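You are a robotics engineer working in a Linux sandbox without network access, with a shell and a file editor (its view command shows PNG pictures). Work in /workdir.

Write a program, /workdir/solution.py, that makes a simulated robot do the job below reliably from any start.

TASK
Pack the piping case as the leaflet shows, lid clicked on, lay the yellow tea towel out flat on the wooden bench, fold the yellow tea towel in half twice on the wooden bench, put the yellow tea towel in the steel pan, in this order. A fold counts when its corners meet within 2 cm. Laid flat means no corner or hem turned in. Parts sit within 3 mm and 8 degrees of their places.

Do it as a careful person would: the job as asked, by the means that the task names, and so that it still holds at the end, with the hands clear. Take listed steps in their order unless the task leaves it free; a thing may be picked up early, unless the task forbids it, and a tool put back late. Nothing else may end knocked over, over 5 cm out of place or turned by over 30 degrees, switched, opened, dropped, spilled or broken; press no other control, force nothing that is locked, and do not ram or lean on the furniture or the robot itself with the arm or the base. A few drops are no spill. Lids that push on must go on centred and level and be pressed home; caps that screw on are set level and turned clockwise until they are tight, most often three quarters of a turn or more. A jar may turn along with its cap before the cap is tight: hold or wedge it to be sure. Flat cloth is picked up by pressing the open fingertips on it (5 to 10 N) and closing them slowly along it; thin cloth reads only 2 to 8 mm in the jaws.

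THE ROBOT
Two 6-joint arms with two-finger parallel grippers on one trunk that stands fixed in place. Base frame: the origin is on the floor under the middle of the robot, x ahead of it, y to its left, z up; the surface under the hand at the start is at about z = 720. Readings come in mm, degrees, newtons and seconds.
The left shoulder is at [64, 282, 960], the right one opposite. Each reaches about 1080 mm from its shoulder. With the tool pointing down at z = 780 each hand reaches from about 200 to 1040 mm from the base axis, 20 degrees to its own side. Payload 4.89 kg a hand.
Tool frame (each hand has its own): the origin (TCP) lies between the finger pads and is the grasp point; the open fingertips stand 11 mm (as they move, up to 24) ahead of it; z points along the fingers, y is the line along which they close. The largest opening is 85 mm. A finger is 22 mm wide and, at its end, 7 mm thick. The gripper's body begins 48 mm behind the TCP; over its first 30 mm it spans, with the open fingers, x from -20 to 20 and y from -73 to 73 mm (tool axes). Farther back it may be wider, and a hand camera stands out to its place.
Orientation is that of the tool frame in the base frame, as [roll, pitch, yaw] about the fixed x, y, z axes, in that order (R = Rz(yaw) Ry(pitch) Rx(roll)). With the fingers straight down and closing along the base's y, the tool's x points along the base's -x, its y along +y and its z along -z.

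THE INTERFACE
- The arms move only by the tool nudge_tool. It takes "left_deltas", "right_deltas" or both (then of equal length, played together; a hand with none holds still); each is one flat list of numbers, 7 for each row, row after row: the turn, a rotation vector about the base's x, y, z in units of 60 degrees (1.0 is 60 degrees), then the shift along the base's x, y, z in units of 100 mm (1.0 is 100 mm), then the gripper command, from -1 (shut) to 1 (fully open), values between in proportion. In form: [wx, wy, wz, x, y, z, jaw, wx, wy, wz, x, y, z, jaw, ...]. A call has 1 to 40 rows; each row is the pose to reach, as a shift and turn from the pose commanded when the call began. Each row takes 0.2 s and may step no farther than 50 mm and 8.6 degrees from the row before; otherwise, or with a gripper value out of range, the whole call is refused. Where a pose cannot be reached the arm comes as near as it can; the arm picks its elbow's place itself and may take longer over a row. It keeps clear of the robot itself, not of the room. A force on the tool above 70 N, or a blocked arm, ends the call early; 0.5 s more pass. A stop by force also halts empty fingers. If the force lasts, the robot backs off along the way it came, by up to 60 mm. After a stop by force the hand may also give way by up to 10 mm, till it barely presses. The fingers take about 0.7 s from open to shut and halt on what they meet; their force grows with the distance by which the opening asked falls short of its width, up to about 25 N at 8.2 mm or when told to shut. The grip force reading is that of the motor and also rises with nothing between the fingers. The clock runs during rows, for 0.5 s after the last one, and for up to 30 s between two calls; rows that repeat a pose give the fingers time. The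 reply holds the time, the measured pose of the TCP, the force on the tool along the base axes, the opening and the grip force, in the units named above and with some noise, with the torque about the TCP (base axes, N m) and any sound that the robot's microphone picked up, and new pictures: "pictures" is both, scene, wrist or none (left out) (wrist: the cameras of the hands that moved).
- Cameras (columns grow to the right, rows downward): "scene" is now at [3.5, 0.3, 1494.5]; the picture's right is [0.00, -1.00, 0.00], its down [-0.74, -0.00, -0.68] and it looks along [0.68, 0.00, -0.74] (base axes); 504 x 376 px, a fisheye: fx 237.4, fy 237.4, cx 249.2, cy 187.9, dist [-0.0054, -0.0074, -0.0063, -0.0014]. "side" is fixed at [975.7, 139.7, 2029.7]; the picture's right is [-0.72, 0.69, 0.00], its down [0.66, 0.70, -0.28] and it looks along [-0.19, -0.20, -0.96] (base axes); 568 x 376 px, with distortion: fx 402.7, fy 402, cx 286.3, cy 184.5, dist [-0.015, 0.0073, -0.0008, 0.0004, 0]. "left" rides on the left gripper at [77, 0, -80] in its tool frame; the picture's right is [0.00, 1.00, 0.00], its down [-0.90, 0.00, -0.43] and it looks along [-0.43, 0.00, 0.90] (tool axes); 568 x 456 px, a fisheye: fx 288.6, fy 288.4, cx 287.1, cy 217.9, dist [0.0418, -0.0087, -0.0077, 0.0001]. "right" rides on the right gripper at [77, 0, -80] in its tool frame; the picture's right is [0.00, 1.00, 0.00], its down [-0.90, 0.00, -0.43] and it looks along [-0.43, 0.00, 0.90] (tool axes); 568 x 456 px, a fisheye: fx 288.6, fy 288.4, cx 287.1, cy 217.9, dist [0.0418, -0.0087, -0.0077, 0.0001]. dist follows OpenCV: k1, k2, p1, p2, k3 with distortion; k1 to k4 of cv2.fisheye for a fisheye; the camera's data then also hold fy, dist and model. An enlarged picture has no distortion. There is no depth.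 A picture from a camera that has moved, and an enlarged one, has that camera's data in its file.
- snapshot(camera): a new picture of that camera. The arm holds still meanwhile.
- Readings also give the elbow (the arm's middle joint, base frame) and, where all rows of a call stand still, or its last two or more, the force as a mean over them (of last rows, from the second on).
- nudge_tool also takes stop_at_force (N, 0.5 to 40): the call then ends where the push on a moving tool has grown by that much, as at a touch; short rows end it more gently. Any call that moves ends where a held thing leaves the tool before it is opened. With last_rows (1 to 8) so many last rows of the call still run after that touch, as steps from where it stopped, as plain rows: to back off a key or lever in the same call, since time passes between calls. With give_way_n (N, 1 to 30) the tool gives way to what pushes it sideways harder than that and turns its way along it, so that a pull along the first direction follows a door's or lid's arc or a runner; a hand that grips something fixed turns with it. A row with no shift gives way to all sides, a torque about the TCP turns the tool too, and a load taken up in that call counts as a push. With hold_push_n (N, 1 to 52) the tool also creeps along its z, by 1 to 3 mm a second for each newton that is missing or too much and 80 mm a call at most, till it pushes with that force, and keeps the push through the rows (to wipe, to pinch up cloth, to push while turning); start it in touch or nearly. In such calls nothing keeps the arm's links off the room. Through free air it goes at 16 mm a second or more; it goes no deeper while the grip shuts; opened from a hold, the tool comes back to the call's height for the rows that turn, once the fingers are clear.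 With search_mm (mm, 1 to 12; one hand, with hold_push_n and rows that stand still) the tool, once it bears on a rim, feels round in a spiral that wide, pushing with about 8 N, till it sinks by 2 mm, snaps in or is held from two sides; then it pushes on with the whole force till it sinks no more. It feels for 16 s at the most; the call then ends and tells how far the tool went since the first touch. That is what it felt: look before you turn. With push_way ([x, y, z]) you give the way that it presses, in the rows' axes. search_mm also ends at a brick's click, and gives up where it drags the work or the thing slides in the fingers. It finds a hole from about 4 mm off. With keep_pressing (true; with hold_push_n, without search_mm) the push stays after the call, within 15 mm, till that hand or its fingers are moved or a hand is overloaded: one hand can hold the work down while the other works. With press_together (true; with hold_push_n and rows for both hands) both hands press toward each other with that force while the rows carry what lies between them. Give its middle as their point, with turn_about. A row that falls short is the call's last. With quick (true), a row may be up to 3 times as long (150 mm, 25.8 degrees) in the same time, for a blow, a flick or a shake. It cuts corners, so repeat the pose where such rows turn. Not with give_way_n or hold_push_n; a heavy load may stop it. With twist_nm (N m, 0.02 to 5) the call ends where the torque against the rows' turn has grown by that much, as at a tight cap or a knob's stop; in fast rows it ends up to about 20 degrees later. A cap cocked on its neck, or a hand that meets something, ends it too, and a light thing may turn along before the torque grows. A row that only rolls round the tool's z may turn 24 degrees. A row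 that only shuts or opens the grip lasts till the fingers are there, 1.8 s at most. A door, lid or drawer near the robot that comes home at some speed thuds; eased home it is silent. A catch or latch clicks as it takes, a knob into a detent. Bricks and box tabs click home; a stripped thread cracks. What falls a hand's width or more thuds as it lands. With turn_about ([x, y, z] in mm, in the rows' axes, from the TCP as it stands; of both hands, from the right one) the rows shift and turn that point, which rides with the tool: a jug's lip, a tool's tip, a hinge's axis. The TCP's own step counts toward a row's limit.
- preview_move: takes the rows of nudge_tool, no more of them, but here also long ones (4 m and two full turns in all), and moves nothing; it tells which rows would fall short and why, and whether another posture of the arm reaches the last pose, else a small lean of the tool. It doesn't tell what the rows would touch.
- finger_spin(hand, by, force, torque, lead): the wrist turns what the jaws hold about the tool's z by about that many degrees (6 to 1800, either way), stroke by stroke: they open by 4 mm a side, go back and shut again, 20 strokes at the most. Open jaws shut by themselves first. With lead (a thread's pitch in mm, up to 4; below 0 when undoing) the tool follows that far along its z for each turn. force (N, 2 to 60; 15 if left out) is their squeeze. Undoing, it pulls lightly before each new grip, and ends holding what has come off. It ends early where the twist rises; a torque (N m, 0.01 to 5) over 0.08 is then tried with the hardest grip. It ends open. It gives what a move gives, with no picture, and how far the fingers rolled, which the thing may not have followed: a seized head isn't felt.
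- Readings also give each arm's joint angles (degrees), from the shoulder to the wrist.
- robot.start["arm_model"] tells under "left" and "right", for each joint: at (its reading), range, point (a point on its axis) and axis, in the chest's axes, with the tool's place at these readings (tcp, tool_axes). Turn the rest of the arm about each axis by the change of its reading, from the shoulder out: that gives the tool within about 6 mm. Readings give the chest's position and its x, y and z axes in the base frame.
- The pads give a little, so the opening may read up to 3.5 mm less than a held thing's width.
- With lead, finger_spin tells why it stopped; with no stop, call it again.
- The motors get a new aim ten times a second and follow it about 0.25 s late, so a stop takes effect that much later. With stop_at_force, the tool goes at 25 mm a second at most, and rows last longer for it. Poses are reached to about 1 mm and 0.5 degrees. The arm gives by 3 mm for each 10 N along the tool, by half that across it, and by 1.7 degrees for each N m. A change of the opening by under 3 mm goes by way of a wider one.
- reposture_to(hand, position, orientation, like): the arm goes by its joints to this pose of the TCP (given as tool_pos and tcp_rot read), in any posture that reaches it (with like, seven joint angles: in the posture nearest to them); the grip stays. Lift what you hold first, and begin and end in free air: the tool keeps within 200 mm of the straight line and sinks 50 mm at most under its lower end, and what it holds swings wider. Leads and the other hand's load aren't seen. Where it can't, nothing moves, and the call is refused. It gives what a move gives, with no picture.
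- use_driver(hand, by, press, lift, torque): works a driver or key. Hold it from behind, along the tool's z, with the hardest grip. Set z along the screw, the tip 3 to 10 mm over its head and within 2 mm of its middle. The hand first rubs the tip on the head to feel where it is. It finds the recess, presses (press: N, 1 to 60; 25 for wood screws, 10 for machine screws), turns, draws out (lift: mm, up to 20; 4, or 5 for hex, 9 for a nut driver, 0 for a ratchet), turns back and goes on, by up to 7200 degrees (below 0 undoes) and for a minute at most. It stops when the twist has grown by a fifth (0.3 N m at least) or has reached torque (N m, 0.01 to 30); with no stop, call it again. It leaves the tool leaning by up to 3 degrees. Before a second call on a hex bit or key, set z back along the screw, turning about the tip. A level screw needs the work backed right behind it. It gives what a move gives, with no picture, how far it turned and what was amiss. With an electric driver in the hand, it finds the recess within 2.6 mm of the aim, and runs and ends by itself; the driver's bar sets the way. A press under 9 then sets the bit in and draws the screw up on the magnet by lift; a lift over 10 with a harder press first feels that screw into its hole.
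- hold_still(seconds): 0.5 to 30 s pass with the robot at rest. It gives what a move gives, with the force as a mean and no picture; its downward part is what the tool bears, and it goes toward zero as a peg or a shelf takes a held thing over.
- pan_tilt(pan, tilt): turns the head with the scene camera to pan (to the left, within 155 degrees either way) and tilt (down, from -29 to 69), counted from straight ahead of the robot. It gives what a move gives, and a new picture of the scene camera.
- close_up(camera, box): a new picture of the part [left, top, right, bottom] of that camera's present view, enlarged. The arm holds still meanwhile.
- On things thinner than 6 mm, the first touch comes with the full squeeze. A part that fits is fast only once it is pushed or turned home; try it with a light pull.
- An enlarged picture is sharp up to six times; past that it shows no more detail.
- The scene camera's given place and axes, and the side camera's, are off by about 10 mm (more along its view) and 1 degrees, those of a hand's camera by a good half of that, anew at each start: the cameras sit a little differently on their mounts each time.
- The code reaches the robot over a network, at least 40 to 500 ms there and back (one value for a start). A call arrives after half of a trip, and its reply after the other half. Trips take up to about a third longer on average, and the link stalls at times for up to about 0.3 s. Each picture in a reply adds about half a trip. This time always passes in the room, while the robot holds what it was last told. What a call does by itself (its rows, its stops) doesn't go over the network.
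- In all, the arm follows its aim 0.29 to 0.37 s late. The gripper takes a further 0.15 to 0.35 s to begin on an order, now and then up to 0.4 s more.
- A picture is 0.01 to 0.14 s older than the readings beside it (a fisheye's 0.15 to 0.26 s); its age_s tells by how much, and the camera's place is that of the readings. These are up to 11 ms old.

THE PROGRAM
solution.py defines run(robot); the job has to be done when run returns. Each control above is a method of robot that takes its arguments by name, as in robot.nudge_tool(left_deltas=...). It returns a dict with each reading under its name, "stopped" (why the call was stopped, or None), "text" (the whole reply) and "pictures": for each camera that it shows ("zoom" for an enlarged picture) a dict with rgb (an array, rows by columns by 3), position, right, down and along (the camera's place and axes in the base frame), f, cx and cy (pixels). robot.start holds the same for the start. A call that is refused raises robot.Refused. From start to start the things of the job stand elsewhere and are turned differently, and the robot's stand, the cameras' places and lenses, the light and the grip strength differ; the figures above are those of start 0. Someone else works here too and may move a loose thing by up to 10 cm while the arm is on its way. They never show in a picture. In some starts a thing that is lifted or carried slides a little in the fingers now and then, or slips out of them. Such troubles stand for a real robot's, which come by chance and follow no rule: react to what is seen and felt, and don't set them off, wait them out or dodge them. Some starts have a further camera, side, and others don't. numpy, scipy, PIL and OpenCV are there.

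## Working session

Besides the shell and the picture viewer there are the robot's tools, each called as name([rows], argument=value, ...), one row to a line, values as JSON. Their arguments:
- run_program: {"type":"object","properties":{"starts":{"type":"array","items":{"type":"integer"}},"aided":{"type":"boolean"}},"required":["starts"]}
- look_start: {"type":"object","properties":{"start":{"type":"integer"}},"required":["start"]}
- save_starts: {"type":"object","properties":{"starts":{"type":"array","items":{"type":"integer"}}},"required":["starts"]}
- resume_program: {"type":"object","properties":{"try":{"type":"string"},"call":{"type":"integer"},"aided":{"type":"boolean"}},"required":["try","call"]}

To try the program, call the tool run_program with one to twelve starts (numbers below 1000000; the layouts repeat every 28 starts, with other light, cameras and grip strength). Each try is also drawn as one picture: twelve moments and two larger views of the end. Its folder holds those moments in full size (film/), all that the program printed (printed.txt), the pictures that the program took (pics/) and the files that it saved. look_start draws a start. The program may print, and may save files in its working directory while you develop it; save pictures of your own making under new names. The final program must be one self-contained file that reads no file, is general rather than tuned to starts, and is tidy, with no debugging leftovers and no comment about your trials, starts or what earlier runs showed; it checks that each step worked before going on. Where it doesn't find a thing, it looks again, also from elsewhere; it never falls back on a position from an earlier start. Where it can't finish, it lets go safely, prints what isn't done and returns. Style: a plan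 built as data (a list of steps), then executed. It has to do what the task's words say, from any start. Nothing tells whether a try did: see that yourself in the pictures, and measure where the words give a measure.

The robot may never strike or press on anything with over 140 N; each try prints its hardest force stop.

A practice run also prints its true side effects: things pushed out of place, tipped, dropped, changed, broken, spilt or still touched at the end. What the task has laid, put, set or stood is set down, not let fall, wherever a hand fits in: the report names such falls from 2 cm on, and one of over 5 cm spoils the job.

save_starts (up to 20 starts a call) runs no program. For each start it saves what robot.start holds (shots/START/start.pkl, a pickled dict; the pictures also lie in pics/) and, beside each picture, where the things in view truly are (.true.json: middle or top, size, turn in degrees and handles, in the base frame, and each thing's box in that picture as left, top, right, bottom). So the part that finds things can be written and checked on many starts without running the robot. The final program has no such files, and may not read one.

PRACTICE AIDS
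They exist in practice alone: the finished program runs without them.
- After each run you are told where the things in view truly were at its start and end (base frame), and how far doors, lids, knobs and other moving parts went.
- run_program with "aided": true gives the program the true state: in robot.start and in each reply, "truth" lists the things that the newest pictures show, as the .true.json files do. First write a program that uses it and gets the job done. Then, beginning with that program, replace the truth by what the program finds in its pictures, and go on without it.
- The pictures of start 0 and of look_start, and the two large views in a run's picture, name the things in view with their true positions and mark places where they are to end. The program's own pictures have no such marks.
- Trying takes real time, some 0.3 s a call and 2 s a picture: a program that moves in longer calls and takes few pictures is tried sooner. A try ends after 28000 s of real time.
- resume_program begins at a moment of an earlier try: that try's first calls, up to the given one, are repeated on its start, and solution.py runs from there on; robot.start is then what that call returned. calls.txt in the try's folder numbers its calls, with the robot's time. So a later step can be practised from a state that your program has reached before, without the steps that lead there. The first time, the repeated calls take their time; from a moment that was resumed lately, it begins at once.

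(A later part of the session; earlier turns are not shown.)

```bash
cd /workdir && wc -l src/*.py exp/*.py dev/*.py && for n in 2 7 22 26 27; do echo "== $n"; tail -n 15 /tmp/kin$n.txt | cut -c1-250; done
```

```text
   130 src/a_base.py
    71 src/b_kin.py
   115 src/c_body.py
   251 src/d_rig.py
   154 src/e_cam.py
   149 src/f_fit.py
   142 src/f_outline.py
   434 src/g_survey.py
   506 src/h_case.py
   282 src/i_plan.py
   216 src/j_hands.py
   363 src/k_towel.py
    54 src/z_plan.py
    21 exp/c1.py
    21 exp/c2.py
    42 exp/d1.py
    93 exp/e0lib.py
    18 exp/e1.py
    19 exp/e2.py
    18 exp/e3.py
    18 exp/e4.py
    55 exp/e5.py
    17 exp/e6.py
    37 exp/f0.py
    27 exp/f1.py
    20 exp/f2.py
    15 exp/f3.py
    23 exp/f4.py
    27 exp/f5.py
    28 exp/f6.py
    37 exp/f7.py
    25 exp/f8.py
    23 exp/f9.py
    23 exp/full.py
    28 exp/rec.py
     6 dev/build.py
    37 dev/colstat.py
     7 dev/ed.py
    13 dev/lay.py
    25 dev/lib.py
    17 dev/mont.py
    35 dev/room.py
    17 dev/t_clamp.py
    20 dev/t_geo.py
    82 dev/t_kin.py
    34 dev/t_sur.py
    21 dev/t_tip.py
    28 dev/t_tips.py
     7 dev/truth.py
    17 dev/watch.py
  3868 total
== 2
  plan 8 8 7 [] 1
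TROUBLE Missed('no further corner of the towel is to be had')
  plan 104 97 7 [0, 2, 6, 16] 0
SCHEME 0 {} [134. -40.] 0  20.0 0 {'r': [0, 0, 0, 0, 0, 0, 0, 0, 0, 0, 0, 0, 0]}
FLAT? [360. 181. 360.  10.] needs [263. 111. 111. 263.] blunt 36 wavy 36 area 0.411 room -11 1.0
HEMS [([958, -520], -48, 0.4), ([958, -338], 47, 0.4), ([606, -429], 180, 0.2)]
CORNERS [([606, -429], 180, 0.2), ([958, -338], 47, 0.4), ([958, -520], -48, 0.4)]
  plan 21 17 7 [59, 61, 66, 85] 1
SCHEME 59 {'right': ([643, -429, 721], 180)} [118.  56.] -90  130.0 0 {'r': [0, 0, 0, 0, 0, 0, 0, 0, 0, 0, 0, 0, 0]}
  PINCH right 0 7.0 25.0
ENDS [([-2, 0], 0.3)]
  plan 532 39 37 [] 2
TROUBLE Unreachable('the hands have no way to take the towel')
  plan 104 97 7 [2, 14, 8, 18] 0
SCHEME 2 {} [286. -40.] -180  20.0 0 {'r': [0, 0, 0, 0, 0, 0, 0, 0, 0, 0, 0, 0, 0]}
== 7
  plan 560 464 85 [] 8
TROUBLE Unreachable('the hands have no way to take the towel')
  plan 107 98 7 [20, 32, 33, 45] 0
SCHEME 20 {} [285.  56.] 180  20.0 0 {'l': [0, 12, 12, 12, 12, 12, 12, 0, 0, 0, 0, 0]}
FLAT? [360. 182. 358.  12.] needs [262. 110. 109. 261.] blunt 35 wavy 35 area 0.412 room -67 1.0
HEMS [([517, -294], -88, 0.4), ([702, 19], 45, 0.2), ([388, -165], 177, 0.4)]
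CORNERS [([702, 19], 45, 0.2), ([517, -294], -88, 0.4), ([388, -165], 177, 0.4)]
  plan 40 40 6 [64, 82, 112, 111] 1
SCHEME 64 {'left': ([676, -7, 721], 45)} [382.  56.] 180  130.0 0 {'l': [0, 0, 0, 0, 0, 0, 0, 12, 12, 24, 24, 12, 0, 0, 0, 0]}
  PINCH left 0 7.0 25.0
ENDS [([-1, -1], 0.2)]
  plan 560 464 85 [] 8
TROUBLE Unreachable('the hands have no way to take the towel')
  plan 107 98 7 [20, 32, 33, 45] 0
SCHEME 20 {} [285.  56.] 180  20.0 0 {'l': [0, 12, 12, 12, 12, 12, 12, 0, 0, 0, 0, 0]}
== 22
FLAT? [129. 180. 181. 130.] needs [204. 227. 164. 205.] blunt 29 wavy 29 area 0.256 room 54 1.0
HEMS [([662, -546], 37, 0.3)]
CORNERS [([662, -546], 37, 0.3)]
  plan 12 8 7 [] 0
TROUBLE Unreachable('no corner of the towel is within reach')
FLAT? [129. 180. 181. 130.] needs [204. 227. 164. 205.] blunt 29 wavy 29 area 0.256 room 54 1.0
HEMS [([662, -546], 37, 0.3)]
CORNERS [([662, -546], 37, 0.3)]
  plan 12 8 7 [] 0
TROUBLE Unreachable('no corner of the towel is within reach')
FLAT? [129. 180. 181. 130.] needs [204. 227. 164. 205.] blunt 29 wavy 29 area 0.256 room 54 1.0
HEMS [([662, -546], 37, 0.3)]
CORNERS [([662, -546], 37, 0.3)]
  plan 12 8 7 [] 0
TROUBLE Unreachable('no corner of the towel is within reach')
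== 26
SCHEME 78 {'right': ([666, -464, 721], 29)} [326.  96.] -90  130.0 0 {'r': [0, 0, 0, 0, 0, 0, 0, 0, 0, 0, 0, 0, 0, 0]}
  PINCH right 0 7.0 25.0
ENDS [([-2, -1], 0.3)]
  plan 720 103 18 [209, 180] 1
SCHEME 180 {'left': ([599, -429, 721], 90)} [214. 200.] -150  120.0 431 {'r': [0, 0, 0, 0, 0, 0, 0, 0, 0, 0, 0, 0], 'l': [30, 36, 36, 24, 12, 12, 12, 12, 12, 12, 12, 12]}
  PINCH left 0 7.0 25.0
  span 426 expected 431
NEXT right [([-3, 69], 0.2, 240, np.float64(0.0)), ([-1, -69], 0.3, 340, np.float64(0.0))]
  plan 59 59 24 [372] 1
SCHEME 372 {'left': ([490, -362, 721], 22)} [30. 72.] -8 edge 7.0 231 {'r': [0, 0, 12, 24, 48, 48, 48, 48, 24, 12, 0], 'l': [20, 36, 36, 48, 48, 48, 60, 60, 36, 24, 24]}
  PINCH left 0 7.0 25.0
  span 228 expected 231
FLAT? [406. 306. 405. 306.] needs [0. 0. 0. 0.] blunt 3 wavy 3 area 1.011 room -2 1.0
== fold_once
  plan 526 75 56 [] 4
== 27
  plan 340 104 [165, 303, 235]
SCHEME 165 {'right': ([347, -366, 721], 172)} [414.  32.] -180  22.0 {'l': [12, 12, 12, 12, 24, 36, 36, 24, 12, 12, 24, 24], 'r': [10, 12, 0, 0, 0, 0, 0, 0, 0, 0, 12, 12]}
  span 250 expected 251
FLAT? [308. 308. 352. 352.] [3.4 3.4 4.2 3.4] 4.2 0.882 32 1.0
HEMS [([336, -512], -135, np.float64(0.2)), ([688, -512], -45, np.float64(0.2)), ([688, -204], 45, np.float64(0.2)), ([336, -204], 135, np.float64(0.2))] 2
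  plan 113 61 [119, 142, 206, 232]
SCHEME 119 {'left': ([661, -231, 721], 45), 'right': ([661, -485, 721], -45)} [22. 24.] 0 edge 7.0 {'l': [0, 0, 0, 12, 12, 24, 36, 48, 24, 12, 0], 'r': [0, 0, 0, 12, 36, 36, 36, 36, 12, 0, 0]}
  span 249 expected 251
FLAT? [308. 308. 406. 406.] [-0.6  4.2 -0.6  4.2] 4.2 1.017 21 1.0
== fold_once
  plan 610 305 [73, 164, 204, 193]
SCHEME 73 {'left': ([497, -234, 721], 90), 'right': ([497, -498, 721], -90)} [214.  40.] 0  6.0 {'l': [0, 0, 0, 0, 0, 0, 0, 0, 0, 0], 'r': [0, 0, 0, 0, 0, 0, 0, 0, 0, 0]}
FOLD? [204. 204. 308. 308.] [ 3.4  4.2 -0.6  3.4]
== fold_twice
  plan 128 118 []
```

```bash
cd /workdir && cat src/k_towel.py
```

```text
# ---------------------------------------------------------------- the towel

LENGTH, WIDTH = 403.0, 305.0
DIAGONAL = math.hypot(LENGTH, WIDTH)
PINCH_OPENING = 48.0
CORNER_DEPTH = 37.0
HEM_INSET = 37.0
EDGE_INSET = 22.0


def hem_hangs(hem):
    return Hang.pairs(hem - 2 * HEM_INSET, 45, LENGTH + WIDTH - hem - HEM_INSET, loose=True)


def corner_hang(hand):
    return Hang({hand: (0.0, 0.0)}, DIAGONAL - CORNER_DEPTH)


def corner_aim(cloth, corner):
    """The pinch across a corner, as near to its tip as both fingertips are on the cloth."""
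    for depth in np.arange(CORNER_DEPTH, 76, 4):
        fingers = level_frame(corner.point, corner.yaw).to_base([(-depth, side * (PINCH_OPENING / 2 + 3), 0) for side in (-1, 1)])
        if cloth.plan_distance(fingers).max() < -2:
            break
    return Aim(corner.point - heading(corner.yaw) * depth - UP, corner.yaw, PINCH_OPENING, True)


def fold_pinches(frame, width):
    """The stations at which two hands can pinch the two ends of a fold that runs along the frame's y."""
    return [hang.station(frame, PINCH_OPENING, True) for hang in Hang.pairs(width - 2 * EDGE_INSET, 90, 0.0)]


def side_lengths(corners):
    return np.linalg.norm(corners - np.roll(corners, -1, 0), axis=1)


def long_side_first(corners):
    sides = side_lengths(corners)
    return np.roll(corners, int(sides[::2].sum() < sides[1::2].sum()), 0)


def pulls_to_rectangle(corners):
    """For each corner, the way to where the other three would have it if the towel lay flat."""
    model = np.array([0, LENGTH, LENGTH + WIDTH * 1j, WIDTH * 1j])
    seen, pulls = corners[:, 0] + corners[:, 1] * 1j, []
    for k in range(4):
        others, ideal = np.delete(seen, k), np.delete(model, k)
        turned = np.vdot(ideal - ideal.mean(), others - others.mean())
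        pulls.append(others.mean() + (model[k] - ideal.mean()) * turned / abs(turned) - seen[k])
    return np.column_stack([np.real(pulls), np.imag(pulls), np.zeros(4)])


class Spreader:
    """Lays the towel out flat.

    Hung from one corner and drawn out, it shows the opposite corner; laid down from these two, it shows the other two.
    Laid down from the ends of a hem it comes out nearly flat, and the waves that are left are pulled out by the corners.
    """

    SPEED = 36.0

    def __init__(self, hands):
        self.hands, self.scene = hands, hands.scene
        self.taken = self.last_lay = None
        self.was_flat = False

    # ---- where it can be laid

    def hem_schemes(self, hem):
        """The ways to lay it from the ends of a hem of this length: wholly on the free bench, where it can be folded,
        or, as a step on the way, with at least the half that trails there."""
        hands, depth, schemes = self.hands, LENGTH + WIDTH - hem, []
        for frame, cost in hands.placements(self.taken, (0, depth, hem), (0, depth, hem), 7.5, 45):
            run_in = hands.run_in_over_edge(frame, hem)
            lay = Lay(frame, 2 * cost + (0 if run_in else 30), run_in or 30.0, 7.0, bool(run_in))
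            sequels = fold_pinches(lay.at(depth / 2, turned=90 * (hem == LENGTH)), WIDTH)
            schemes += [Scheme(0.0, {}, hang, lay, sequels) for hang in hem_hangs(hem)]
        surcharge = 400 if self.last_lay and self.last_lay.height > 10 else 130
        for frame, cost in hands.placements(self.taken, (-25, 0.6 * depth, hem - 30), (-25, 0.6 * depth, hem), 22.5, 70):
            run_in = hands.run_in_over_edge(frame, hem)
            lay = Lay(frame, cost + surcharge, run_in or 45.0, 20.0, bool(run_in))
            schemes += [Scheme(0.0, {}, hang, lay, []) for hang in hem_hangs(hem)]
        return hands.planner.rank(schemes)

    def schemes_for_hem(self, schemes, right, left, holder=None):
        """These schemes for the hem between two corners, or between a corner and the fingertips of a hand that holds on."""
        outward, found = bearing(left.point - right.point) - 90, []
        for scheme in schemes:
            ends = {hand: left if side > 0 else right for hand, (side, _) in scheme.hang.holds.items()}
            swing = abs(wrap(bearing(scheme.lay.frame.r[:, 0]) - outward))
            if swing < 125 and (holder is None or isinstance(ends.pop(holder), Aim)):
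                found.append(replace(scheme, cost=0.2 * swing + 30 * sum(corner.flaw for corner in ends.values()),
                                     pinches={hand: corner_aim(self.hands.cloth, corner) for hand, corner in ends.items()}))
        return found

    def drawing_schemes(self, hand):
        """The ways to draw it out from one corner so that the other hand can take the corner that trails."""
        schemes, hang = [], corner_hang(hand)
        for frame, cost in self.hands.placements(self.taken, (-115, 190, 170), (-115, 330, 230), 30, 110):
            lay = Lay(frame, cost, 95.0, 130.0)
            trailing = Aim(lay.at(CORNER_DEPTH).p, bearing(-frame.r[:, 0]), PINCH_OPENING, True)
            aslant = abs(wrap(bearing(frame.r[:, 0]) - self.scene.bench.yaw - (90 if hand == "left" else -90)))
            if aslant < 125:
                schemes.append(Scheme(0.25 * aslant, {}, hang, lay, [{**lay.stations(hang)[-1], other(hand): trailing}]))
        return schemes

    def diagonal_schemes(self):
        """The ways to lay it from two opposite corners so that, with one of them still held, the other hand can take another."""
        schemes, (holder,) = [], self.hands.holding
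        for frame, cost in self.hands.placements(self.taken, (-14, 110, 300), (-14, 200, 420), 30, 80):
            run_in = self.hands.run_in_over_edge(frame, 140)
            outward = abs(wrap(bearing(-frame.r[:, 0]) - self.scene.bench.yaw))
            cost += (0 if run_in else 40) if VARIANT else 0.6 * outward
            for height, hang in itertools.product((45.0, 120.0), Hang.pairs(DIAGONAL - 2 * CORNER_DEPTH, 90, 232.0, loose=True)):
                lay = Lay(frame, cost + 0.15 * height, run_in + 25 if run_in else 70.0, height, bool(run_in))
                aim = Aim(lay.at(CORNER_DEPTH, np.sign(hang.holds[holder][0]) * 74).p, bearing(-frame.r[:, 0]), PINCH_OPENING, True)
                schemes.append(Scheme(0.0, {}, hang, lay, [{holder: lay.stations(hang)[-1][holder], other(holder): aim}]))
        return schemes

    # ---- the passes

    def carry(self, schemes, middle, spares=()):
        scheme = self.hands.lift([replace(scheme, at_corners=True) for scheme in schemes], middle, self.SPEED, spares)
        self.hands.lay(scheme, self.SPEED)
        return scheme

    def lift_by_corner(self, cloth, schemes, height):
        """Lifts the towel by the corner that looks best; `schemes` holds those of each hand."""
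        corners = sorted(cloth.corners(), key=lambda corner: 10 * min(corner.flaw, 4) - 0.12 * dist(corner.point, cloth.middle))
        log('CORNERS',[(np.round(c.point[:2]).astype(int).tolist(),round(c.yaw),round(c.flaw,1)) for c in corners])
        schemes = {hand: self.hands.planner.rank(schemes(hand))[:20] for hand in HANDS}
        for corner in corners:
            with contextlib.suppress(Unreachable):
                return self.hands.lift([replace(scheme, pinches={hand: corner_aim(cloth, corner)}, at_corners=True) for hand in HANDS
                                        for scheme in schemes[hand]], at_height(cloth.middle, self.scene.floor + height), self.SPEED)
        raise Unreachable("no corner of the towel is within reach")

    def lay_by_diagonal(self, drawn):
        """Takes the end that trails in the free hand and lays the towel down from both."""
        hands, (holder,) = self.hands, self.hands.holding
        cloth = hands.watch(drawn.lay.at(30).p)
        corners = [corner for corner in cloth.corners() if heading(corner.yaw) @ drawn.lay.frame.r[:, 0] < 0.2]
        log('ENDS',[(np.round(drawn.lay.frame.to_local(c.point)[:2]).astype(int).tolist(),round(c.flaw,1)) for c in corners])
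        if not corners:
            raise Missed("the towel's trailing end is not in sight")
        aim = corner_aim(cloth, max(corners, key=lambda corner: dist(corner.point, hands.rig.fingertips(holder))))
        middle = at_height((aim.point + hands.rig.fingertips(holder)) / 2, self.scene.floor + 230)
        return self.carry([replace(scheme, pinches={other(holder): aim}) for scheme in self.diagonal_schemes()], middle)

    def lay_by_next_corner(self, laid, holder):
        """After a diagonal lay: one hand holds on, the other takes the corner of the upper flap, and they lay the towel down."""
        hands = self.hands
        hands.release([other(holder)])
        held, cloth = Aim.of(hands.rig.pose(holder), hands.holding[holder]), hands.watch(laid.lay.at(50).p)
        corners = [corner for corner in cloth.corners() if dist(corner.point, laid.lay.frame.p) < 190 and corner.flaw < 3
                   and heading(corner.yaw) @ laid.lay.frame.r[:, 0] < -0.4]
        log('NEXT',holder,[(np.round(laid.lay.frame.to_local(c.point)[:2]).astype(int).tolist(),round(c.flaw,1),round(dist(c.point,held.point)),round(1000*cloth.edge_on_top(c),1)) for c in corners])
        schemes = {hem: self.hem_schemes(hem) for hem in (WIDTH, LENGTH)}
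        for corner in sorted(corners, key=lambda corner: corner.flaw - 500 * min(cloth.edge_on_top(corner), 0.006)):
            hems = sorted(schemes, key=lambda hem: abs(hem - 32 - dist(corner.point, held.point)))
            ends = (corner, held) if laid.hang.holds[holder][0] < 0 else (held, corner)
            with contextlib.suppress(Unreachable):
                return self.carry(self.schemes_for_hem(schemes[hems[0]], *ends, holder),
                                  at_height((corner.point + held.point) / 2, self.scene.floor + 280), schemes[hems[1]])
        raise Missed("no further corner of the towel is to be had")

    def open_out(self, cloth):
        hands, drawn = self.hands, self.lift_by_corner(cloth, self.drawing_schemes, 300.0)
        hands.lay(drawn, self.SPEED)
        for _ in range(2):
            (first,) = hands.holding
            laid = self.lay_by_diagonal(drawn)
            if laid.hang.span > DIAGONAL - 2 * CORNER_DEPTH - 60:
                return self.lay_by_next_corner(laid, first)
            hands.release([first])
            drawn = self.carry(self.drawing_schemes(other(first)), at_height(laid.lay.at(150).p, self.scene.floor + 330))
        raise Missed("the hands do not find opposite corners of the towel")

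    def lay_by_hem(self, cloth):
        """Lays the towel down from the ends of one of its hems; None if it shows none that the hands can take."""
        corners = [corner for corner in cloth.corners() if corner.flaw < 2.0 and self.scene.on_bench(4)(corner.point)]
        log('HEMS',[(np.round(c.point[:2]).astype(int).tolist(),round(c.yaw),round(c.flaw,1)) for c in cloth.corners()])
        laying, schemes = functools.cache(self.hem_schemes), []
        for (right, left), hem in itertools.product(itertools.permutations(corners, 2), (WIDTH, LENGTH)):
            outward, missing = bearing(left.point - right.point) - 90, hem - dist(right.point, left.point)
            if -15 < missing < 50 and max(abs(wrap(right.yaw - outward + 45)), abs(wrap(left.yaw - outward - 45))) < 28 \
                    and np.abs(cloth.plan_distance(np.linspace(right.point, left.point, 9))).max() < 30:
                schemes += [replace(scheme, cost=scheme.cost + 1.5 * abs(missing)) for scheme in self.schemes_for_hem(laying(hem), right, left)]
        with contextlib.suppress(Unreachable):
            return schemes and self.carry(schemes, at_height(cloth.middle, self.scene.floor + 230), laying(LENGTH) + laying(WIDTH))
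        return None

    def pull_flat(self, cloth):
        """Pulls the waves out of a towel that lies nearly flat; tells whether it lies flat on the free bench then."""
        records = []
        while True:
            frame = long_side_first(cloth.quadrangle())
            ways = [unit(unit(frame[k] - frame[k - 1]) + unit(frame[k] - frame[k - 3])) for k in range(4)]
            corners = np.array([cloth.outline[np.argmax(cloth.outline @ way)] + 1.5 * way for way in ways])
            pulls, rim = pulls_to_rectangle(corners), np.vstack([np.linspace(a, b, 16) for a, b in zip(frame, np.roll(frame, -1, 0))])
            needs = [np.linalg.norm(pull) if pull @ way > -0.3 * np.linalg.norm(pull) else 0.0 for pull, way in zip(pulls, ways)]
            records.append(sum(needs))
            blunt, wavy, room = cloth.plan_distance(frame).max(), np.abs(cloth.plan_distance(rim)).max(), self.taken.plan_distance(rim).min()
            log('FLAT?',np.round(side_lengths(corners)),'needs',np.round(needs),'blunt',round(blunt),'wavy',round(wavy),'area',round(cloth.area/LENGTH/WIDTH,3),'room',round(room),round(cloth.sure.mean(),3))
            if cloth.area < 0.76 * LENGTH * WIDTH or blunt > 32 or max(needs) > 75 or room < -8:
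                return False
            stalled = len(records) > 12 or min(records[-3:]) > min(records[:-3], default=np.inf) - 3
            if max(needs) < 6 or stalled:
                return max(needs) < 11 and blunt < 8 and wavy < 13
            k = int(np.argmax(needs))
            try:
                self.hands.drag(at_height(corners[k] - ways[k] * 27, self.scene.floor + 1), pulls[k] + unit(pulls[k]) * 1.5)
            except Unreachable:
                records += records[-1:] * 3
            cloth = self.hands.watch()

    def let_go(self):
        """Lays down what the hands still hold."""
        hands, rig = self.hands, self.hands.rig
        for hand in sorted(hands.holding, key=rig.width):
            high = rig.fingertips(hand)[2] > self.scene.floor + 45
            if len(hands.holding) == 1 and high and rig.width(hand) > HELD_WIDTH:
                with contextlib.suppress(Failed):
                    lays = [Lay(frame, cost, 0.0, 20.0, heaped=230.0)
                            for frame, cost in hands.placements(self.scene.taken(), (-70, 200, 150), (-110, 260, 240), 30, 110)]
                    self.carry([Scheme(0.0, {}, corner_hang(hand), lay, []) for lay in lays], rig.fingertips(hand) + UP * 30)
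            hands.release([hand])

    def uncover(self):
        """Lifts the towel, looks for tips where it lay, and lays it down clear of all tips."""
        scene, cloth = self.scene, self.hands.watch()
        places = [level_frame(cloth.middle + heading(yaw) * 230 + UP * 60, yaw) for yaw in range(0, 360, 30)]
        lays = [Lay(frame, 0.0, 0.0, 300.0, heaped=100.0) for frame in places if scene.bench.plan_distance(frame.p) < -40
                and min(scene.things[name].plan_distance(frame.p) for name in ("leaflet", "lid")) > 110]
        try:
            self.lift_by_corner(cloth, lambda hand: [Scheme(0.0, {}, corner_hang(hand), lay, []) for lay in lays], 520.0)
            view = self.hands.rig.look_at(cloth.middle, 380.0, [hand for hand in HANDS if hand not in self.hands.holding])
            if view:
                known = dict(scene.things)
                scene.find_towel([view])
                scene.find_tips([view])
                scene.things.update(known)
        finally:
            self.let_go()
        self.hands.watch(scene.bench.pose.to_base([-110, 0, 0]))

    def lay_flat(self):
        """If an earlier call has ended with the towel flat, it is laid down anew even if it still is."""
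        place, anew, self.last_lay = None, self.was_flat, None
        for _ in range(12):
            try:
                cloth, self.taken = self.hands.watch(place), self.scene.taken()
                if not anew and self.pull_flat(cloth):
                    self.was_flat = True
                    return
                scheme, anew = self.lay_by_hem(self.hands.cloth) or self.open_out(self.hands.cloth), False
                self.hands.release(HANDS, smoothing=True)
                self.last_lay, place = scheme.lay, scheme.lay.at(scheme.hang.drop / 2 + 20).p
            except (Missed, Dropped, Blocked) as trouble:
                log('TROUBLE',repr(trouble))
                self.let_go()
                place = None
        raise Failed("the towel does not lie flat")


class Folder:
    """Folds the towel by lifting it along its middle and laying it down again, and takes it to the pan."""

    HALF, QUARTER = LENGTH / 2 - 2, WIDTH / 2 - 3
    GATHER_OPENING = 64.0

    def __init__(self, hands):
        self.hands, self.scene = hands, hands.scene
        self.hems_side = self.corners_side = None

    def fold_schemes(self, cloth, lays, bias):
        """The ways to fold the towel across its longer sides; `lays` pairs each lay with its sequels. The half that will lie on top
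        is taken `bias` mm short, as it gains as much in the laying. Loose layers are pinched farther from their edge."""
        corners, layered, schemes = long_side_first(cloth.quadrangle()), self.hems_side is not None, []
        ends = np.array([corners[:2].mean(0), corners[2:].mean(0)])
        ends += [way * (EDGE_INSET + 10 * (layered and way @ self.hems_side < 0)) for way in map(unit, ends[::-1] - ends)]
        drop = side_lengths(corners)[::2].sum() / 4 - 2
        for yaw in bearing(ends[0] - ends[1]) + np.array([90, -90]):
            frame = level_frame(ends.mean(0) - heading(yaw) * bias - UP, yaw)
            for hang, (lay, sequels) in itertools.product(Hang.pairs(dist(*ends), 90, drop), lays):
                swing = abs(wrap(bearing(lay.frame.r[:, 0]) - yaw))
                pinches = {hand: replace(aim, thickness=3.2 if layered else HELD_WIDTH)
                           for hand, aim in hang.station(frame, PINCH_OPENING, True).items()}
                if swing < 130:
                    schemes.append(Scheme(0.25 * swing + 0.04 * dist(lay.frame.p, frame.p), pinches, hang, lay, sequels))
        return schemes, ends.mean(0) + UP * (drop + 25)

    def lift(self, schemes_for, speed):
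        """Takes the towel up; if it has been moved since it was watched, it is watched again."""
        for _ in range(2):
            with contextlib.suppress(Displaced):
                return self.hands.lift(*schemes_for(self.hands.cloth), speed)
            self.hands.watch()
        return self.hands.lift(*schemes_for(self.hands.cloth), speed)

    def fold(self, lays, bias, speed):
        scheme = self.lift(lambda cloth: self.fold_schemes(cloth, lays, bias), speed)
        self.hands.lay(scheme, speed)
        self.hands.release(HANDS)
        return scheme

    def check_fold(self, place, halved, across):
        """Layers that do not meet make the outline longer by half of what they miss, and wider by all of it."""
        corners = self.hands.watch(place).quadrangle()
        sides = np.sort(side_lengths(corners))
        log('FOLD?',np.round(sides),np.round(self.hands.cloth.plan_distance(corners),1))
        if np.hypot(2 * np.abs(sides[:2] - halved).max(), np.abs(sides[2:] - across).max()) > 200:
            raise Missed("the towel's corners do not meet")

    def fold_once(self):
        hands, lays, self.hems_side = self.hands, [], None
        for frame, cost in hands.placements(self.scene.taken(), (-16, self.HALF + 8, WIDTH + 8), (-30, self.HALF + 15, WIDTH + 30), 15, 70):
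            lay = Lay(frame, cost, 14.0, 6.0)
            lays.append((lay, fold_pinches(lay.at(self.HALF / 2, turned=90), self.HALF - 10)))
        lay = self.fold(lays, 0.0, 26.0).lay
        self.hems_side = -lay.frame.r[:, 0]
        self.check_fold(lay.at(self.HALF / 2).p, self.HALF, WIDTH)

    def fold_twice(self):
        hands, lays = self.hands, []
        carriers = [hand for hand in HANDS if np.isfinite(hands.planner.estimate([{hand: Aim(self.scene.things["pan"].pose.p, 0.0)}]))]
        for frame, cost in hands.placements(self.scene.taken(), (-8, self.QUARTER + 8, self.HALF + 50), (0, self.QUARTER + 30, self.HALF + 110), 15, 50):
            run_in = hands.run_in_over_edge(frame, self.HALF)
            cost += 0.5 * abs(wrap(bearing(frame.r[:, 0]) - self.scene.bench.yaw)) if run_in else 220
            lay = Lay(frame, cost, run_in or 25.0, 11.0, bool(run_in))
            lays.append((lay, [{hand: Aim(lay.at(30).p, bearing(frame.r[:, 0]), self.GATHER_OPENING, True)} for hand in carriers]))
        scheme = self.fold(lays, 5.0, 18.0)
        with_hems = max(HANDS, key=lambda hand: hands.pinched[hand] @ self.hems_side)
        self.corners_side = scheme.lay.frame.r @ [-1, np.sign(scheme.hang.holds[with_hems][0]), 0]
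        self.check_fold(scheme.lay.at(self.QUARTER / 2).p, self.QUARTER, self.HALF)

    def pan_schemes(self, cloth):
        """The ways to take all layers beside the towel's four corners, and to lay it in the pan with that end ahead."""
        corners, pan, schemes = cloth.quadrangle(), self.scene.things["pan"], []
        free, *neighbours = np.roll(corners, -int(np.argmax(corners @ self.corners_side)), 0)[[0, 1, 3]]
        short, long = sorted((corner - free for corner in neighbours), key=np.linalg.norm)
        inward = np.cross(UP, unit(short)) * np.sign(np.cross(short, long)[2])
        aim = Aim(free + unit(short) * 30 + inward * (self.GATHER_OPENING / 2 - 9), bearing(-short), self.GATHER_OPENING, True, inward, 6.0)
        far, middle = free + short + long, free + (short + long) / 2
        ahead = aim.point + inward * (self.GATHER_OPENING / 2 - 6) - far
        for hand, yaw in itertools.product(HANDS, pan.yaw + np.array([90, -90])):
            turned = turn(UP, yaw - bearing(long))
            frame = level_frame(at_height(pan.pose.p + turned @ (far - middle), self.scene.floor + 4), bearing(turned @ ahead))
            hang = Hang({hand: (0.0, wrap(aim.yaw - bearing(ahead)))}, np.linalg.norm(ahead))
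            schemes.append(Scheme(0.1 * abs(wrap(yaw - bearing(long))), {hand: aim}, hang, Lay(frame, 0.0, 5.0, 12.0), []))
        return schemes, middle + UP * 255

    def put_in_pan(self):
        hands, scene = self.hands, self.scene
        view = hands.rig.look_at(scene.things["pan"].pose.p, 400.0)
        if not (view and scene.find_pan([view])) and not scene.find_pan(scene.overview()):
            raise Failed("the pan is not in sight")
        hands.lay(self.lift(self.pan_schemes, 20.0), 18.0)
        hands.release(list(hands.holding))
        cloth = hands.watch(at_height(scene.things["pan"].pose.p, scene.floor))
        log('PAN?',np.round(scene.things["pan"].pose.to_local(cloth.quadrangle())[:,:2]).tolist())
        if scene.things["pan"].plan_distance(cloth.outline).max() > 10:
            raise Missed("the towel is not wholly in the pan")
```

```bash
cd /workdir && cat src/i_plan.py
```

```text
# ---------------------------------------------------------------- planning how the hands lead the cloth

HOVER = 85.0
RELEASE_OPENING = 46.0
HELD_WIDTH = 0.8
LEANS = np.arange(-40.0, 41.0, 10.0)
TILTS = rotation([np.zeros(3)] + [heading(360 * k / count) * tilt for tilt, count in ((12, 8), (24, 12), (36, 12), (48, 12), (60, 12))
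                                  for k in range(count)])


class Unreachable(Blocked):
    """No plan was found, and nothing has moved."""


@dataclass
class Aim:
    """Where a hand's fingertips are to be. The ridge of cloth between them runs along `yaw`, out to the cloth's edge.

    In a pinch with an `anchor`, the finger on that side stays where it is, on the cloth, and the other comes from beside the cloth.
    A pinch has all the layers that it is meant to take once it is of this `thickness`.
    """

    point: np.ndarray
    yaw: float
    opening: float = 0.0
    pinching: bool = False
    anchor: np.ndarray = None
    thickness: float = HELD_WIDTH
    back_lean_cost: float = 0.0

    @staticmethod
    def of(tool, flip):
        """The aim that a shut hand meets in this pose."""
        upright = Rotation.align_vectors([-UP], [tool.r[:, 2]])[0].as_matrix() @ tool.r
        return Aim(tool.advanced(finger_reach(0)).p, bearing(-upright[:, 0]) - flip)

    def tools(self, flip):
        """The tool poses that will do, as arrays, and a cost for each; `flip` tells on which side the camera is."""
        upright = level_frame(self.point, self.yaw + flip).r * [-1, 1, -1]
        r = (rotation(LEANS[:, None] * upright[:, 1]) if self.pinching else TILTS) @ upright
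        tilt = np.degrees(np.arccos(np.clip(-r[:, 2, 2], -1, 1)))
        first_touch = r[:, :, 0] * np.clip(-4 * r[:, 2:, 0], -1, 1) * [8, 8, 0] * self.pinching
        lift = 11 * abs(r[:, 2, 0]) + (self.opening / 2 + 7) * abs(r[:, 2, 1])
        p = self.point - first_touch + UP * lift[:, None] - r[:, :, 2] * finger_reach(self.opening)
        back_lean = np.maximum(-r[:, :, 2] @ heading(self.yaw), 0)
        return p, r, tilt * (0.5 + tilt / 40 if self.opening else 0.12) + self.back_lean_cost * back_lean


@dataclass
class Hang:
    """How cloth hangs from the hands. For each hand: how far to the left of the middle it is, and which way its
    ridge points, both as seen along the way in which the cloth is laid. If it is loose, it is drawn taut first."""

    holds: dict
    drop: float
    loose: bool = False

    @staticmethod
    def pairs(span, ridge, drop, loose=False):
        """The two ways in which the hands can share a pair of holds."""
        return [Hang({"left": (side * span / 2, side * ridge), "right": (-side * span / 2, -side * ridge)}, drop, loose)
                for side in (1, -1)]

    @property
    def span(self):
        return sum(abs(left) for left, _ in self.holds.values())

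    def spanning(self, span):
        return Hang({hand: (np.sign(left) * span / 2, ridge) for hand, (left, ridge) in self.holds.items()}, self.drop)

    def station(self, frame, opening=0.0, pinching=False):
        ahead = bearing(frame.r[:, 0])
        return {hand: Aim(frame.to_base([0, left, 0]), ahead + ridge, opening, pinching, back_lean_cost=8.0 * (abs(ridge) == 45))
                for hand, (left, ridge) in self.holds.items()}

    def lifting(self, start, middle, goal):
        """Stations from the aims at the start, by way of a point over the cloth's middle, to the frame in which it hangs."""
        hands = sorted(start, key=lambda hand: self.holds[hand][0])
        across = start[hands[-1]].point - start[hands[0]].point
        first = bearing(across) - 90 if len(hands) == 2 else start[hands[0]].yaw - self.holds[hands[0]][1]
        swing = wrap(bearing(goal.r[:, 0]) - first)
        carried = self.spanning(min(np.linalg.norm(across), self.span) - 10 * self.loose)
        clear = min(min(aim.point[2] for aim in start.values()) + 50, middle[2])
        stations = [{hand: Aim(at_height(aim.point, max(aim.point[2], clear)), aim.yaw) for hand, aim in start.items()}]
        for share in np.linspace(0, 1, int(max(abs(swing) / 28, dist(middle, goal.p) / 170)) + 2):
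            holds = {hand: (left, ridge + (1 - share) * wrap(start[hand].yaw - first - ridge))
                     for hand, (left, ridge) in carried.holds.items()}
            stations.append(Hang(holds, self.drop).station(level_frame(middle + (goal.p - middle) * share, first + swing * share)))
        return stations


@dataclass
class Lay:
    """A way to lay hanging cloth down: its lower end comes to rest at the frame's origin, and the hands go along x.

    The cloth comes down `run_in` mm short of the origin, which may be beyond the bench's edge. The hands end at `height`.
    So much of it as is `heaped` is let straight down first.
    """

    frame: Pose
    cost: float
    run_in: float
    height: float
    over_edge: bool = False
    heaped: float = 0.0

    def at(self, ahead, left=0.0, up=0.0, turned=0.0):
        return level_frame(self.frame.to_base([ahead, left, up]), bearing(self.frame.r[:, 0]) + turned)

    def path(self, drop):
        low, top, drop = self.height, drop * 1.06 + 16, drop - self.heaped
        end = drop - low * (0.35 + 0.65 * low / drop)
        if self.over_edge:
            down = [(0, 0.55 * drop), (0, 0.12 * drop), (self.run_in + 0.45 * drop, 0.09 * drop)]
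        else:
            down = [(0.04 * drop, 0.95 * drop), (0.4 * drop, 0.57 * drop), (min(0.78 * drop, drop - low), 0.22 * drop)]
        down = [(ahead - self.run_in, max(up, low)) for ahead, up in [(0, top)] + down]
        return [self.at(ahead, 0, up) for ahead, up in down + [(end - 0.06 * drop, low + 0.04 * drop), (end, low)]]

    def stations(self, hang):
        path = self.path(hang.drop)
        return [hang.station(frame) for frame in path[:-1]] + [hang.station(path[-1], RELEASE_OPENING * (self.height < 40))]


@dataclass
class Scheme:
    """One way to take the cloth up and lay it down again. Of the `sequels`, which are stations, one has to be possible after it."""

    cost: float
    pinches: dict
    hang: Hang
    lay: Lay
    sequels: list
    at_corners: bool = False
    flips: dict = None
    lifting: dict = None
    laying: dict = None


class Planner:
    """Chooses how the hands tilt along their stations, so that both reach them and keep clear of all things and of each other."""

    IGNORED = ("bench", "towel")
    ROOM_GAP = 9.0

    def __init__(self, rig):
        self.rig = rig

    def reachable(self, hand, aim, flip):
        """Of an aim's tool poses, or of one fixed pose: those in reach, their costs and their joint angles."""
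        arm, fixed = self.rig.arms[hand], isinstance(aim, Pose)
        p, r, costs = (*stacked([aim]), np.zeros(1)) if fixed else aim.tools(flip)
        joints, fits, _ = arm.solve(p, r)
        if not fixed and aim.pinching:
            fits &= arm.solve(p + UP * HOVER, r)[1]
        spare = np.minimum(joints - arm.low, arm.high - joints)
        costs = costs + np.maximum([0, 0, 10, 0, 10, 45] - spare, 0) @ [0, 0, 1.5, 0, 0.5, 0.12]
        fits |= fixed
        return p[fits], r[fits], costs[fits], joints[fits]

    def estimate(self, stations):
        """A cost by reach alone, with each camera on the side of its own arm."""
        total = 0.0
        for hand, aim in (item for station in stations for item in station.items()):
            flip = 180 * (heading(aim.yaw) @ (aim.point - self.rig.arms[hand].base) < 0)
            total += self.reachable(hand, aim, flip)[2].min(initial=np.inf) if np.isfinite(total) else 0
        return total

    def choices(self, hand, station, flip):
        """The tool poses, costs, joint angles and spheres among which a hand can choose at a station."""
        rig = self.rig
        aim = station.get(hand) or (rig.resting_pose(hand) if rig.is_empty(hand) else rig.pose(hand))
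        p, r, costs, joints = self.reachable(hand, aim, flip)
        poses = [Pose(*pose) for pose in zip(p, r)]
        if poses and isinstance(aim, Aim):
            gaps = rig.clearance(hand, poses, aim.opening, ignore=self.IGNORED)
            costs = costs + np.where(gaps > self.ROOM_GAP, np.maximum(24 - gaps, 0), np.inf)
        keep = [k for k in np.argsort(costs)[:26] if np.isfinite(costs[k])]
        poses = [poses[k] for k in keep]
        return keep and (poses, costs[keep], joints[keep], body_spheres(rig.arms[hand], poses, getattr(aim, "opening", 0.0)))

    @staticmethod
    def gap_costs(first, second):
        (a, ra), (b, rb) = [(centres[:, radii > 15], radii[radii > 15]) for centres, radii in (first, second)]
        apart = cdist(a.reshape(-1, 3), b.reshape(-1, 3)).reshape(len(a), len(ra), len(b), len(rb))
        gaps = ((apart - rb).min(3) - ra[:, None]).min(1)
        return np.where(gaps > 22, 0.5 * np.maximum(55 - gaps, 0), np.inf)

    def solve(self, layers):
        """The least cost of a way through the stations' choices, and each hand's poses on it."""
        links, total = [], None
        for before, layer in zip([None] + layers, layers):
            costs = layer[0][1][:, None] + layer[1][1] + self.gap_costs(layer[0][3], layer[1][3])
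            if before:
                steps = []
                for (old, _, old_joints, _), (new, _, new_joints, _) in zip(before, layer):
                    tilting = cdist(stacked(old)[1][:, :, 2], stacked(new)[1][:, :, 2])
                    rolls = abs(old_joints[:, None, 5] - new_joints[:, 5]) < 130
                    steps.append(np.where(rolls, 14 * tilting + 30 * tilting ** 2, np.inf))
                halfway = total[:, :, None] + steps[1]
                whole = halfway.min(1)[:, None] + steps[0][:, :, None]
                links.append((whole.argmin(0), halfway.argmin(1)))
                costs += whole.min(0)
            total = costs
            if not np.isfinite(total.min()):
                return np.inf, None
        picks = [np.unravel_index(np.argmin(total), total.shape)]
        for left, right in links[::-1]:
            picks.insert(0, (left[picks[0]], right[left[picks[0]], picks[0][1]]))
        return total.min(), {hand: [layer[k][0][pick[k]] for layer, pick in zip(layers, picks)] for k, hand in enumerate(HANDS)}

    def is_clear(self, tracks, hands):
        """Whether these hands can also pass between their stations."""
        rig = self.rig
        legs = np.max([[dist(a.p, b.p) for a, b in zip(track, track[1:])] for track in tracks.values()], 0)
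        paths = {hand: [a.toward(b, share) for a, b, leg in zip(track, track[1:], legs) for share in np.linspace(0, 1, 4 + int(leg / 25))[1:]]
                 for hand, track in tracks.items()}
        if not len(legs):
            return True
        return gap_between(*(body_spheres(rig.arms[hand], paths[hand], 0.0) for hand in HANDS)).min() > 8 and all(
            rig.arms[hand].follows(paths[hand]) and rig.clearance(hand, paths[hand], 0.0, ignore=self.IGNORED).min() > self.ROOM_GAP - 2
            for hand in hands)

    def best_way(self, stations, flips):
        """The least cost over the flips that are still free, with the hands' poses and their flips."""
        options = {hand: [] for hand in HANDS}
        for hand in HANDS:
            for flip in [flips.get(hand, 0)] if hand in flips or hand not in stations[0] else (0, 180):
                choices = list(itertools.takewhile(bool, (self.choices(hand, station, flip) for station in stations)))
                if len(choices) == len(stations):
                    options[hand].append((flip, choices))
        ways = [(*self.solve(list(zip(left[1], right[1]))), dict(left=left[0], right=right[0]))
                for left, right in itertools.product(*options.values())]
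        for cost, tracks, chosen in sorted(ways, key=lambda way: way[0]):
            if tracks and self.is_clear(tracks, stations[0]):
                return cost, {hand: tracks[hand] for hand in stations[0]}, {hand: chosen[hand] for hand in stations[0]}
        return np.inf, None, None

    def pinching_order(self, pinches, tracks):
        """An order, the far pinch first if that will do, in which the hands can get to their pinches; None if there is none."""
        rig = self.rig
        for order in itertools.permutations(sorted(pinches, key=lambda hand: -np.linalg.norm(pinches[hand].point))):
            if len(tracks) < 2 or not order or rig.route(order[-1], tracks[order[-1]][0].shifted(UP * HOVER), rig.resting_pose(order[-1]),
                                                         tracks[other(order[-1])][0], opening=pinches[order[-1]].opening):
                return order
        return None

    def work_out(self, scheme, middle, holding):
        """The scheme with its tracks; `holding` has the flip of each hand that holds the cloth already."""
        poses = {hand: self.rig.pose(hand) for hand in holding}
        start = {**{hand: Aim.of(poses[hand], flip) for hand, flip in holding.items()}, **scheme.pinches}
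        after = min([self.best_way([sequel], {})[0] for sequel in scheme.sequels], default=0.0)
        laying = scheme.lay.stations(scheme.hang)
        lifting = [{**poses, **scheme.pinches}] + scheme.hang.lifting(start, middle, scheme.lay.path(scheme.hang.drop)[0])
        cost, tracks, flips = self.best_way(lifting + laying, holding) if np.isfinite(after) else (np.inf, None, None)
        order = tracks and self.pinching_order(scheme.pinches, tracks)
        if order is None:
            return None
        return replace(scheme, cost=scheme.cost + scheme.lay.cost + cost + after, flips=flips,
                       pinches={hand: scheme.pinches[hand] for hand in order},
                       lifting={hand: track[:len(lifting)] for hand, track in tracks.items()},
                       laying={hand: track[len(lifting):] for hand, track in tracks.items()})

    def rank(self, schemes):
        """Those of the schemes that may be in reach, the most promising first."""
        costs = []
        for scheme in schemes:
            stations = scheme.lay.stations(scheme.hang)
            costs.append(scheme.cost + scheme.lay.cost + self.estimate([scheme.pinches, stations[-1], stations[0], stations[2]]))
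            if np.isfinite(costs[-1]):
                costs[-1] += min([self.estimate([sequel]) for sequel in scheme.sequels], default=0.0)
        return [schemes[k] for k in np.argsort(costs) if np.isfinite(costs[k])]

    def choose(self, schemes, middle, holding):
        """The best of these schemes that the arms can follow; None if there is none."""
        ranked, found, t0 = self.rank(schemes), [], time.time()
        for tried, k in enumerate(np.unique(np.geomspace(1, len(ranked), 130).astype(int)) if ranked else []):
            found += filter(None, [self.work_out(ranked[k - 1], middle, holding)])
            if len(found) * (tried + 1) >= 25:
                break
        log('  plan',len(schemes),len(ranked),ranked and tried,[round(s.cost) for s in found],round(time.time()-t0))
        return min(found, key=lambda scheme: scheme.cost, default=None)
```

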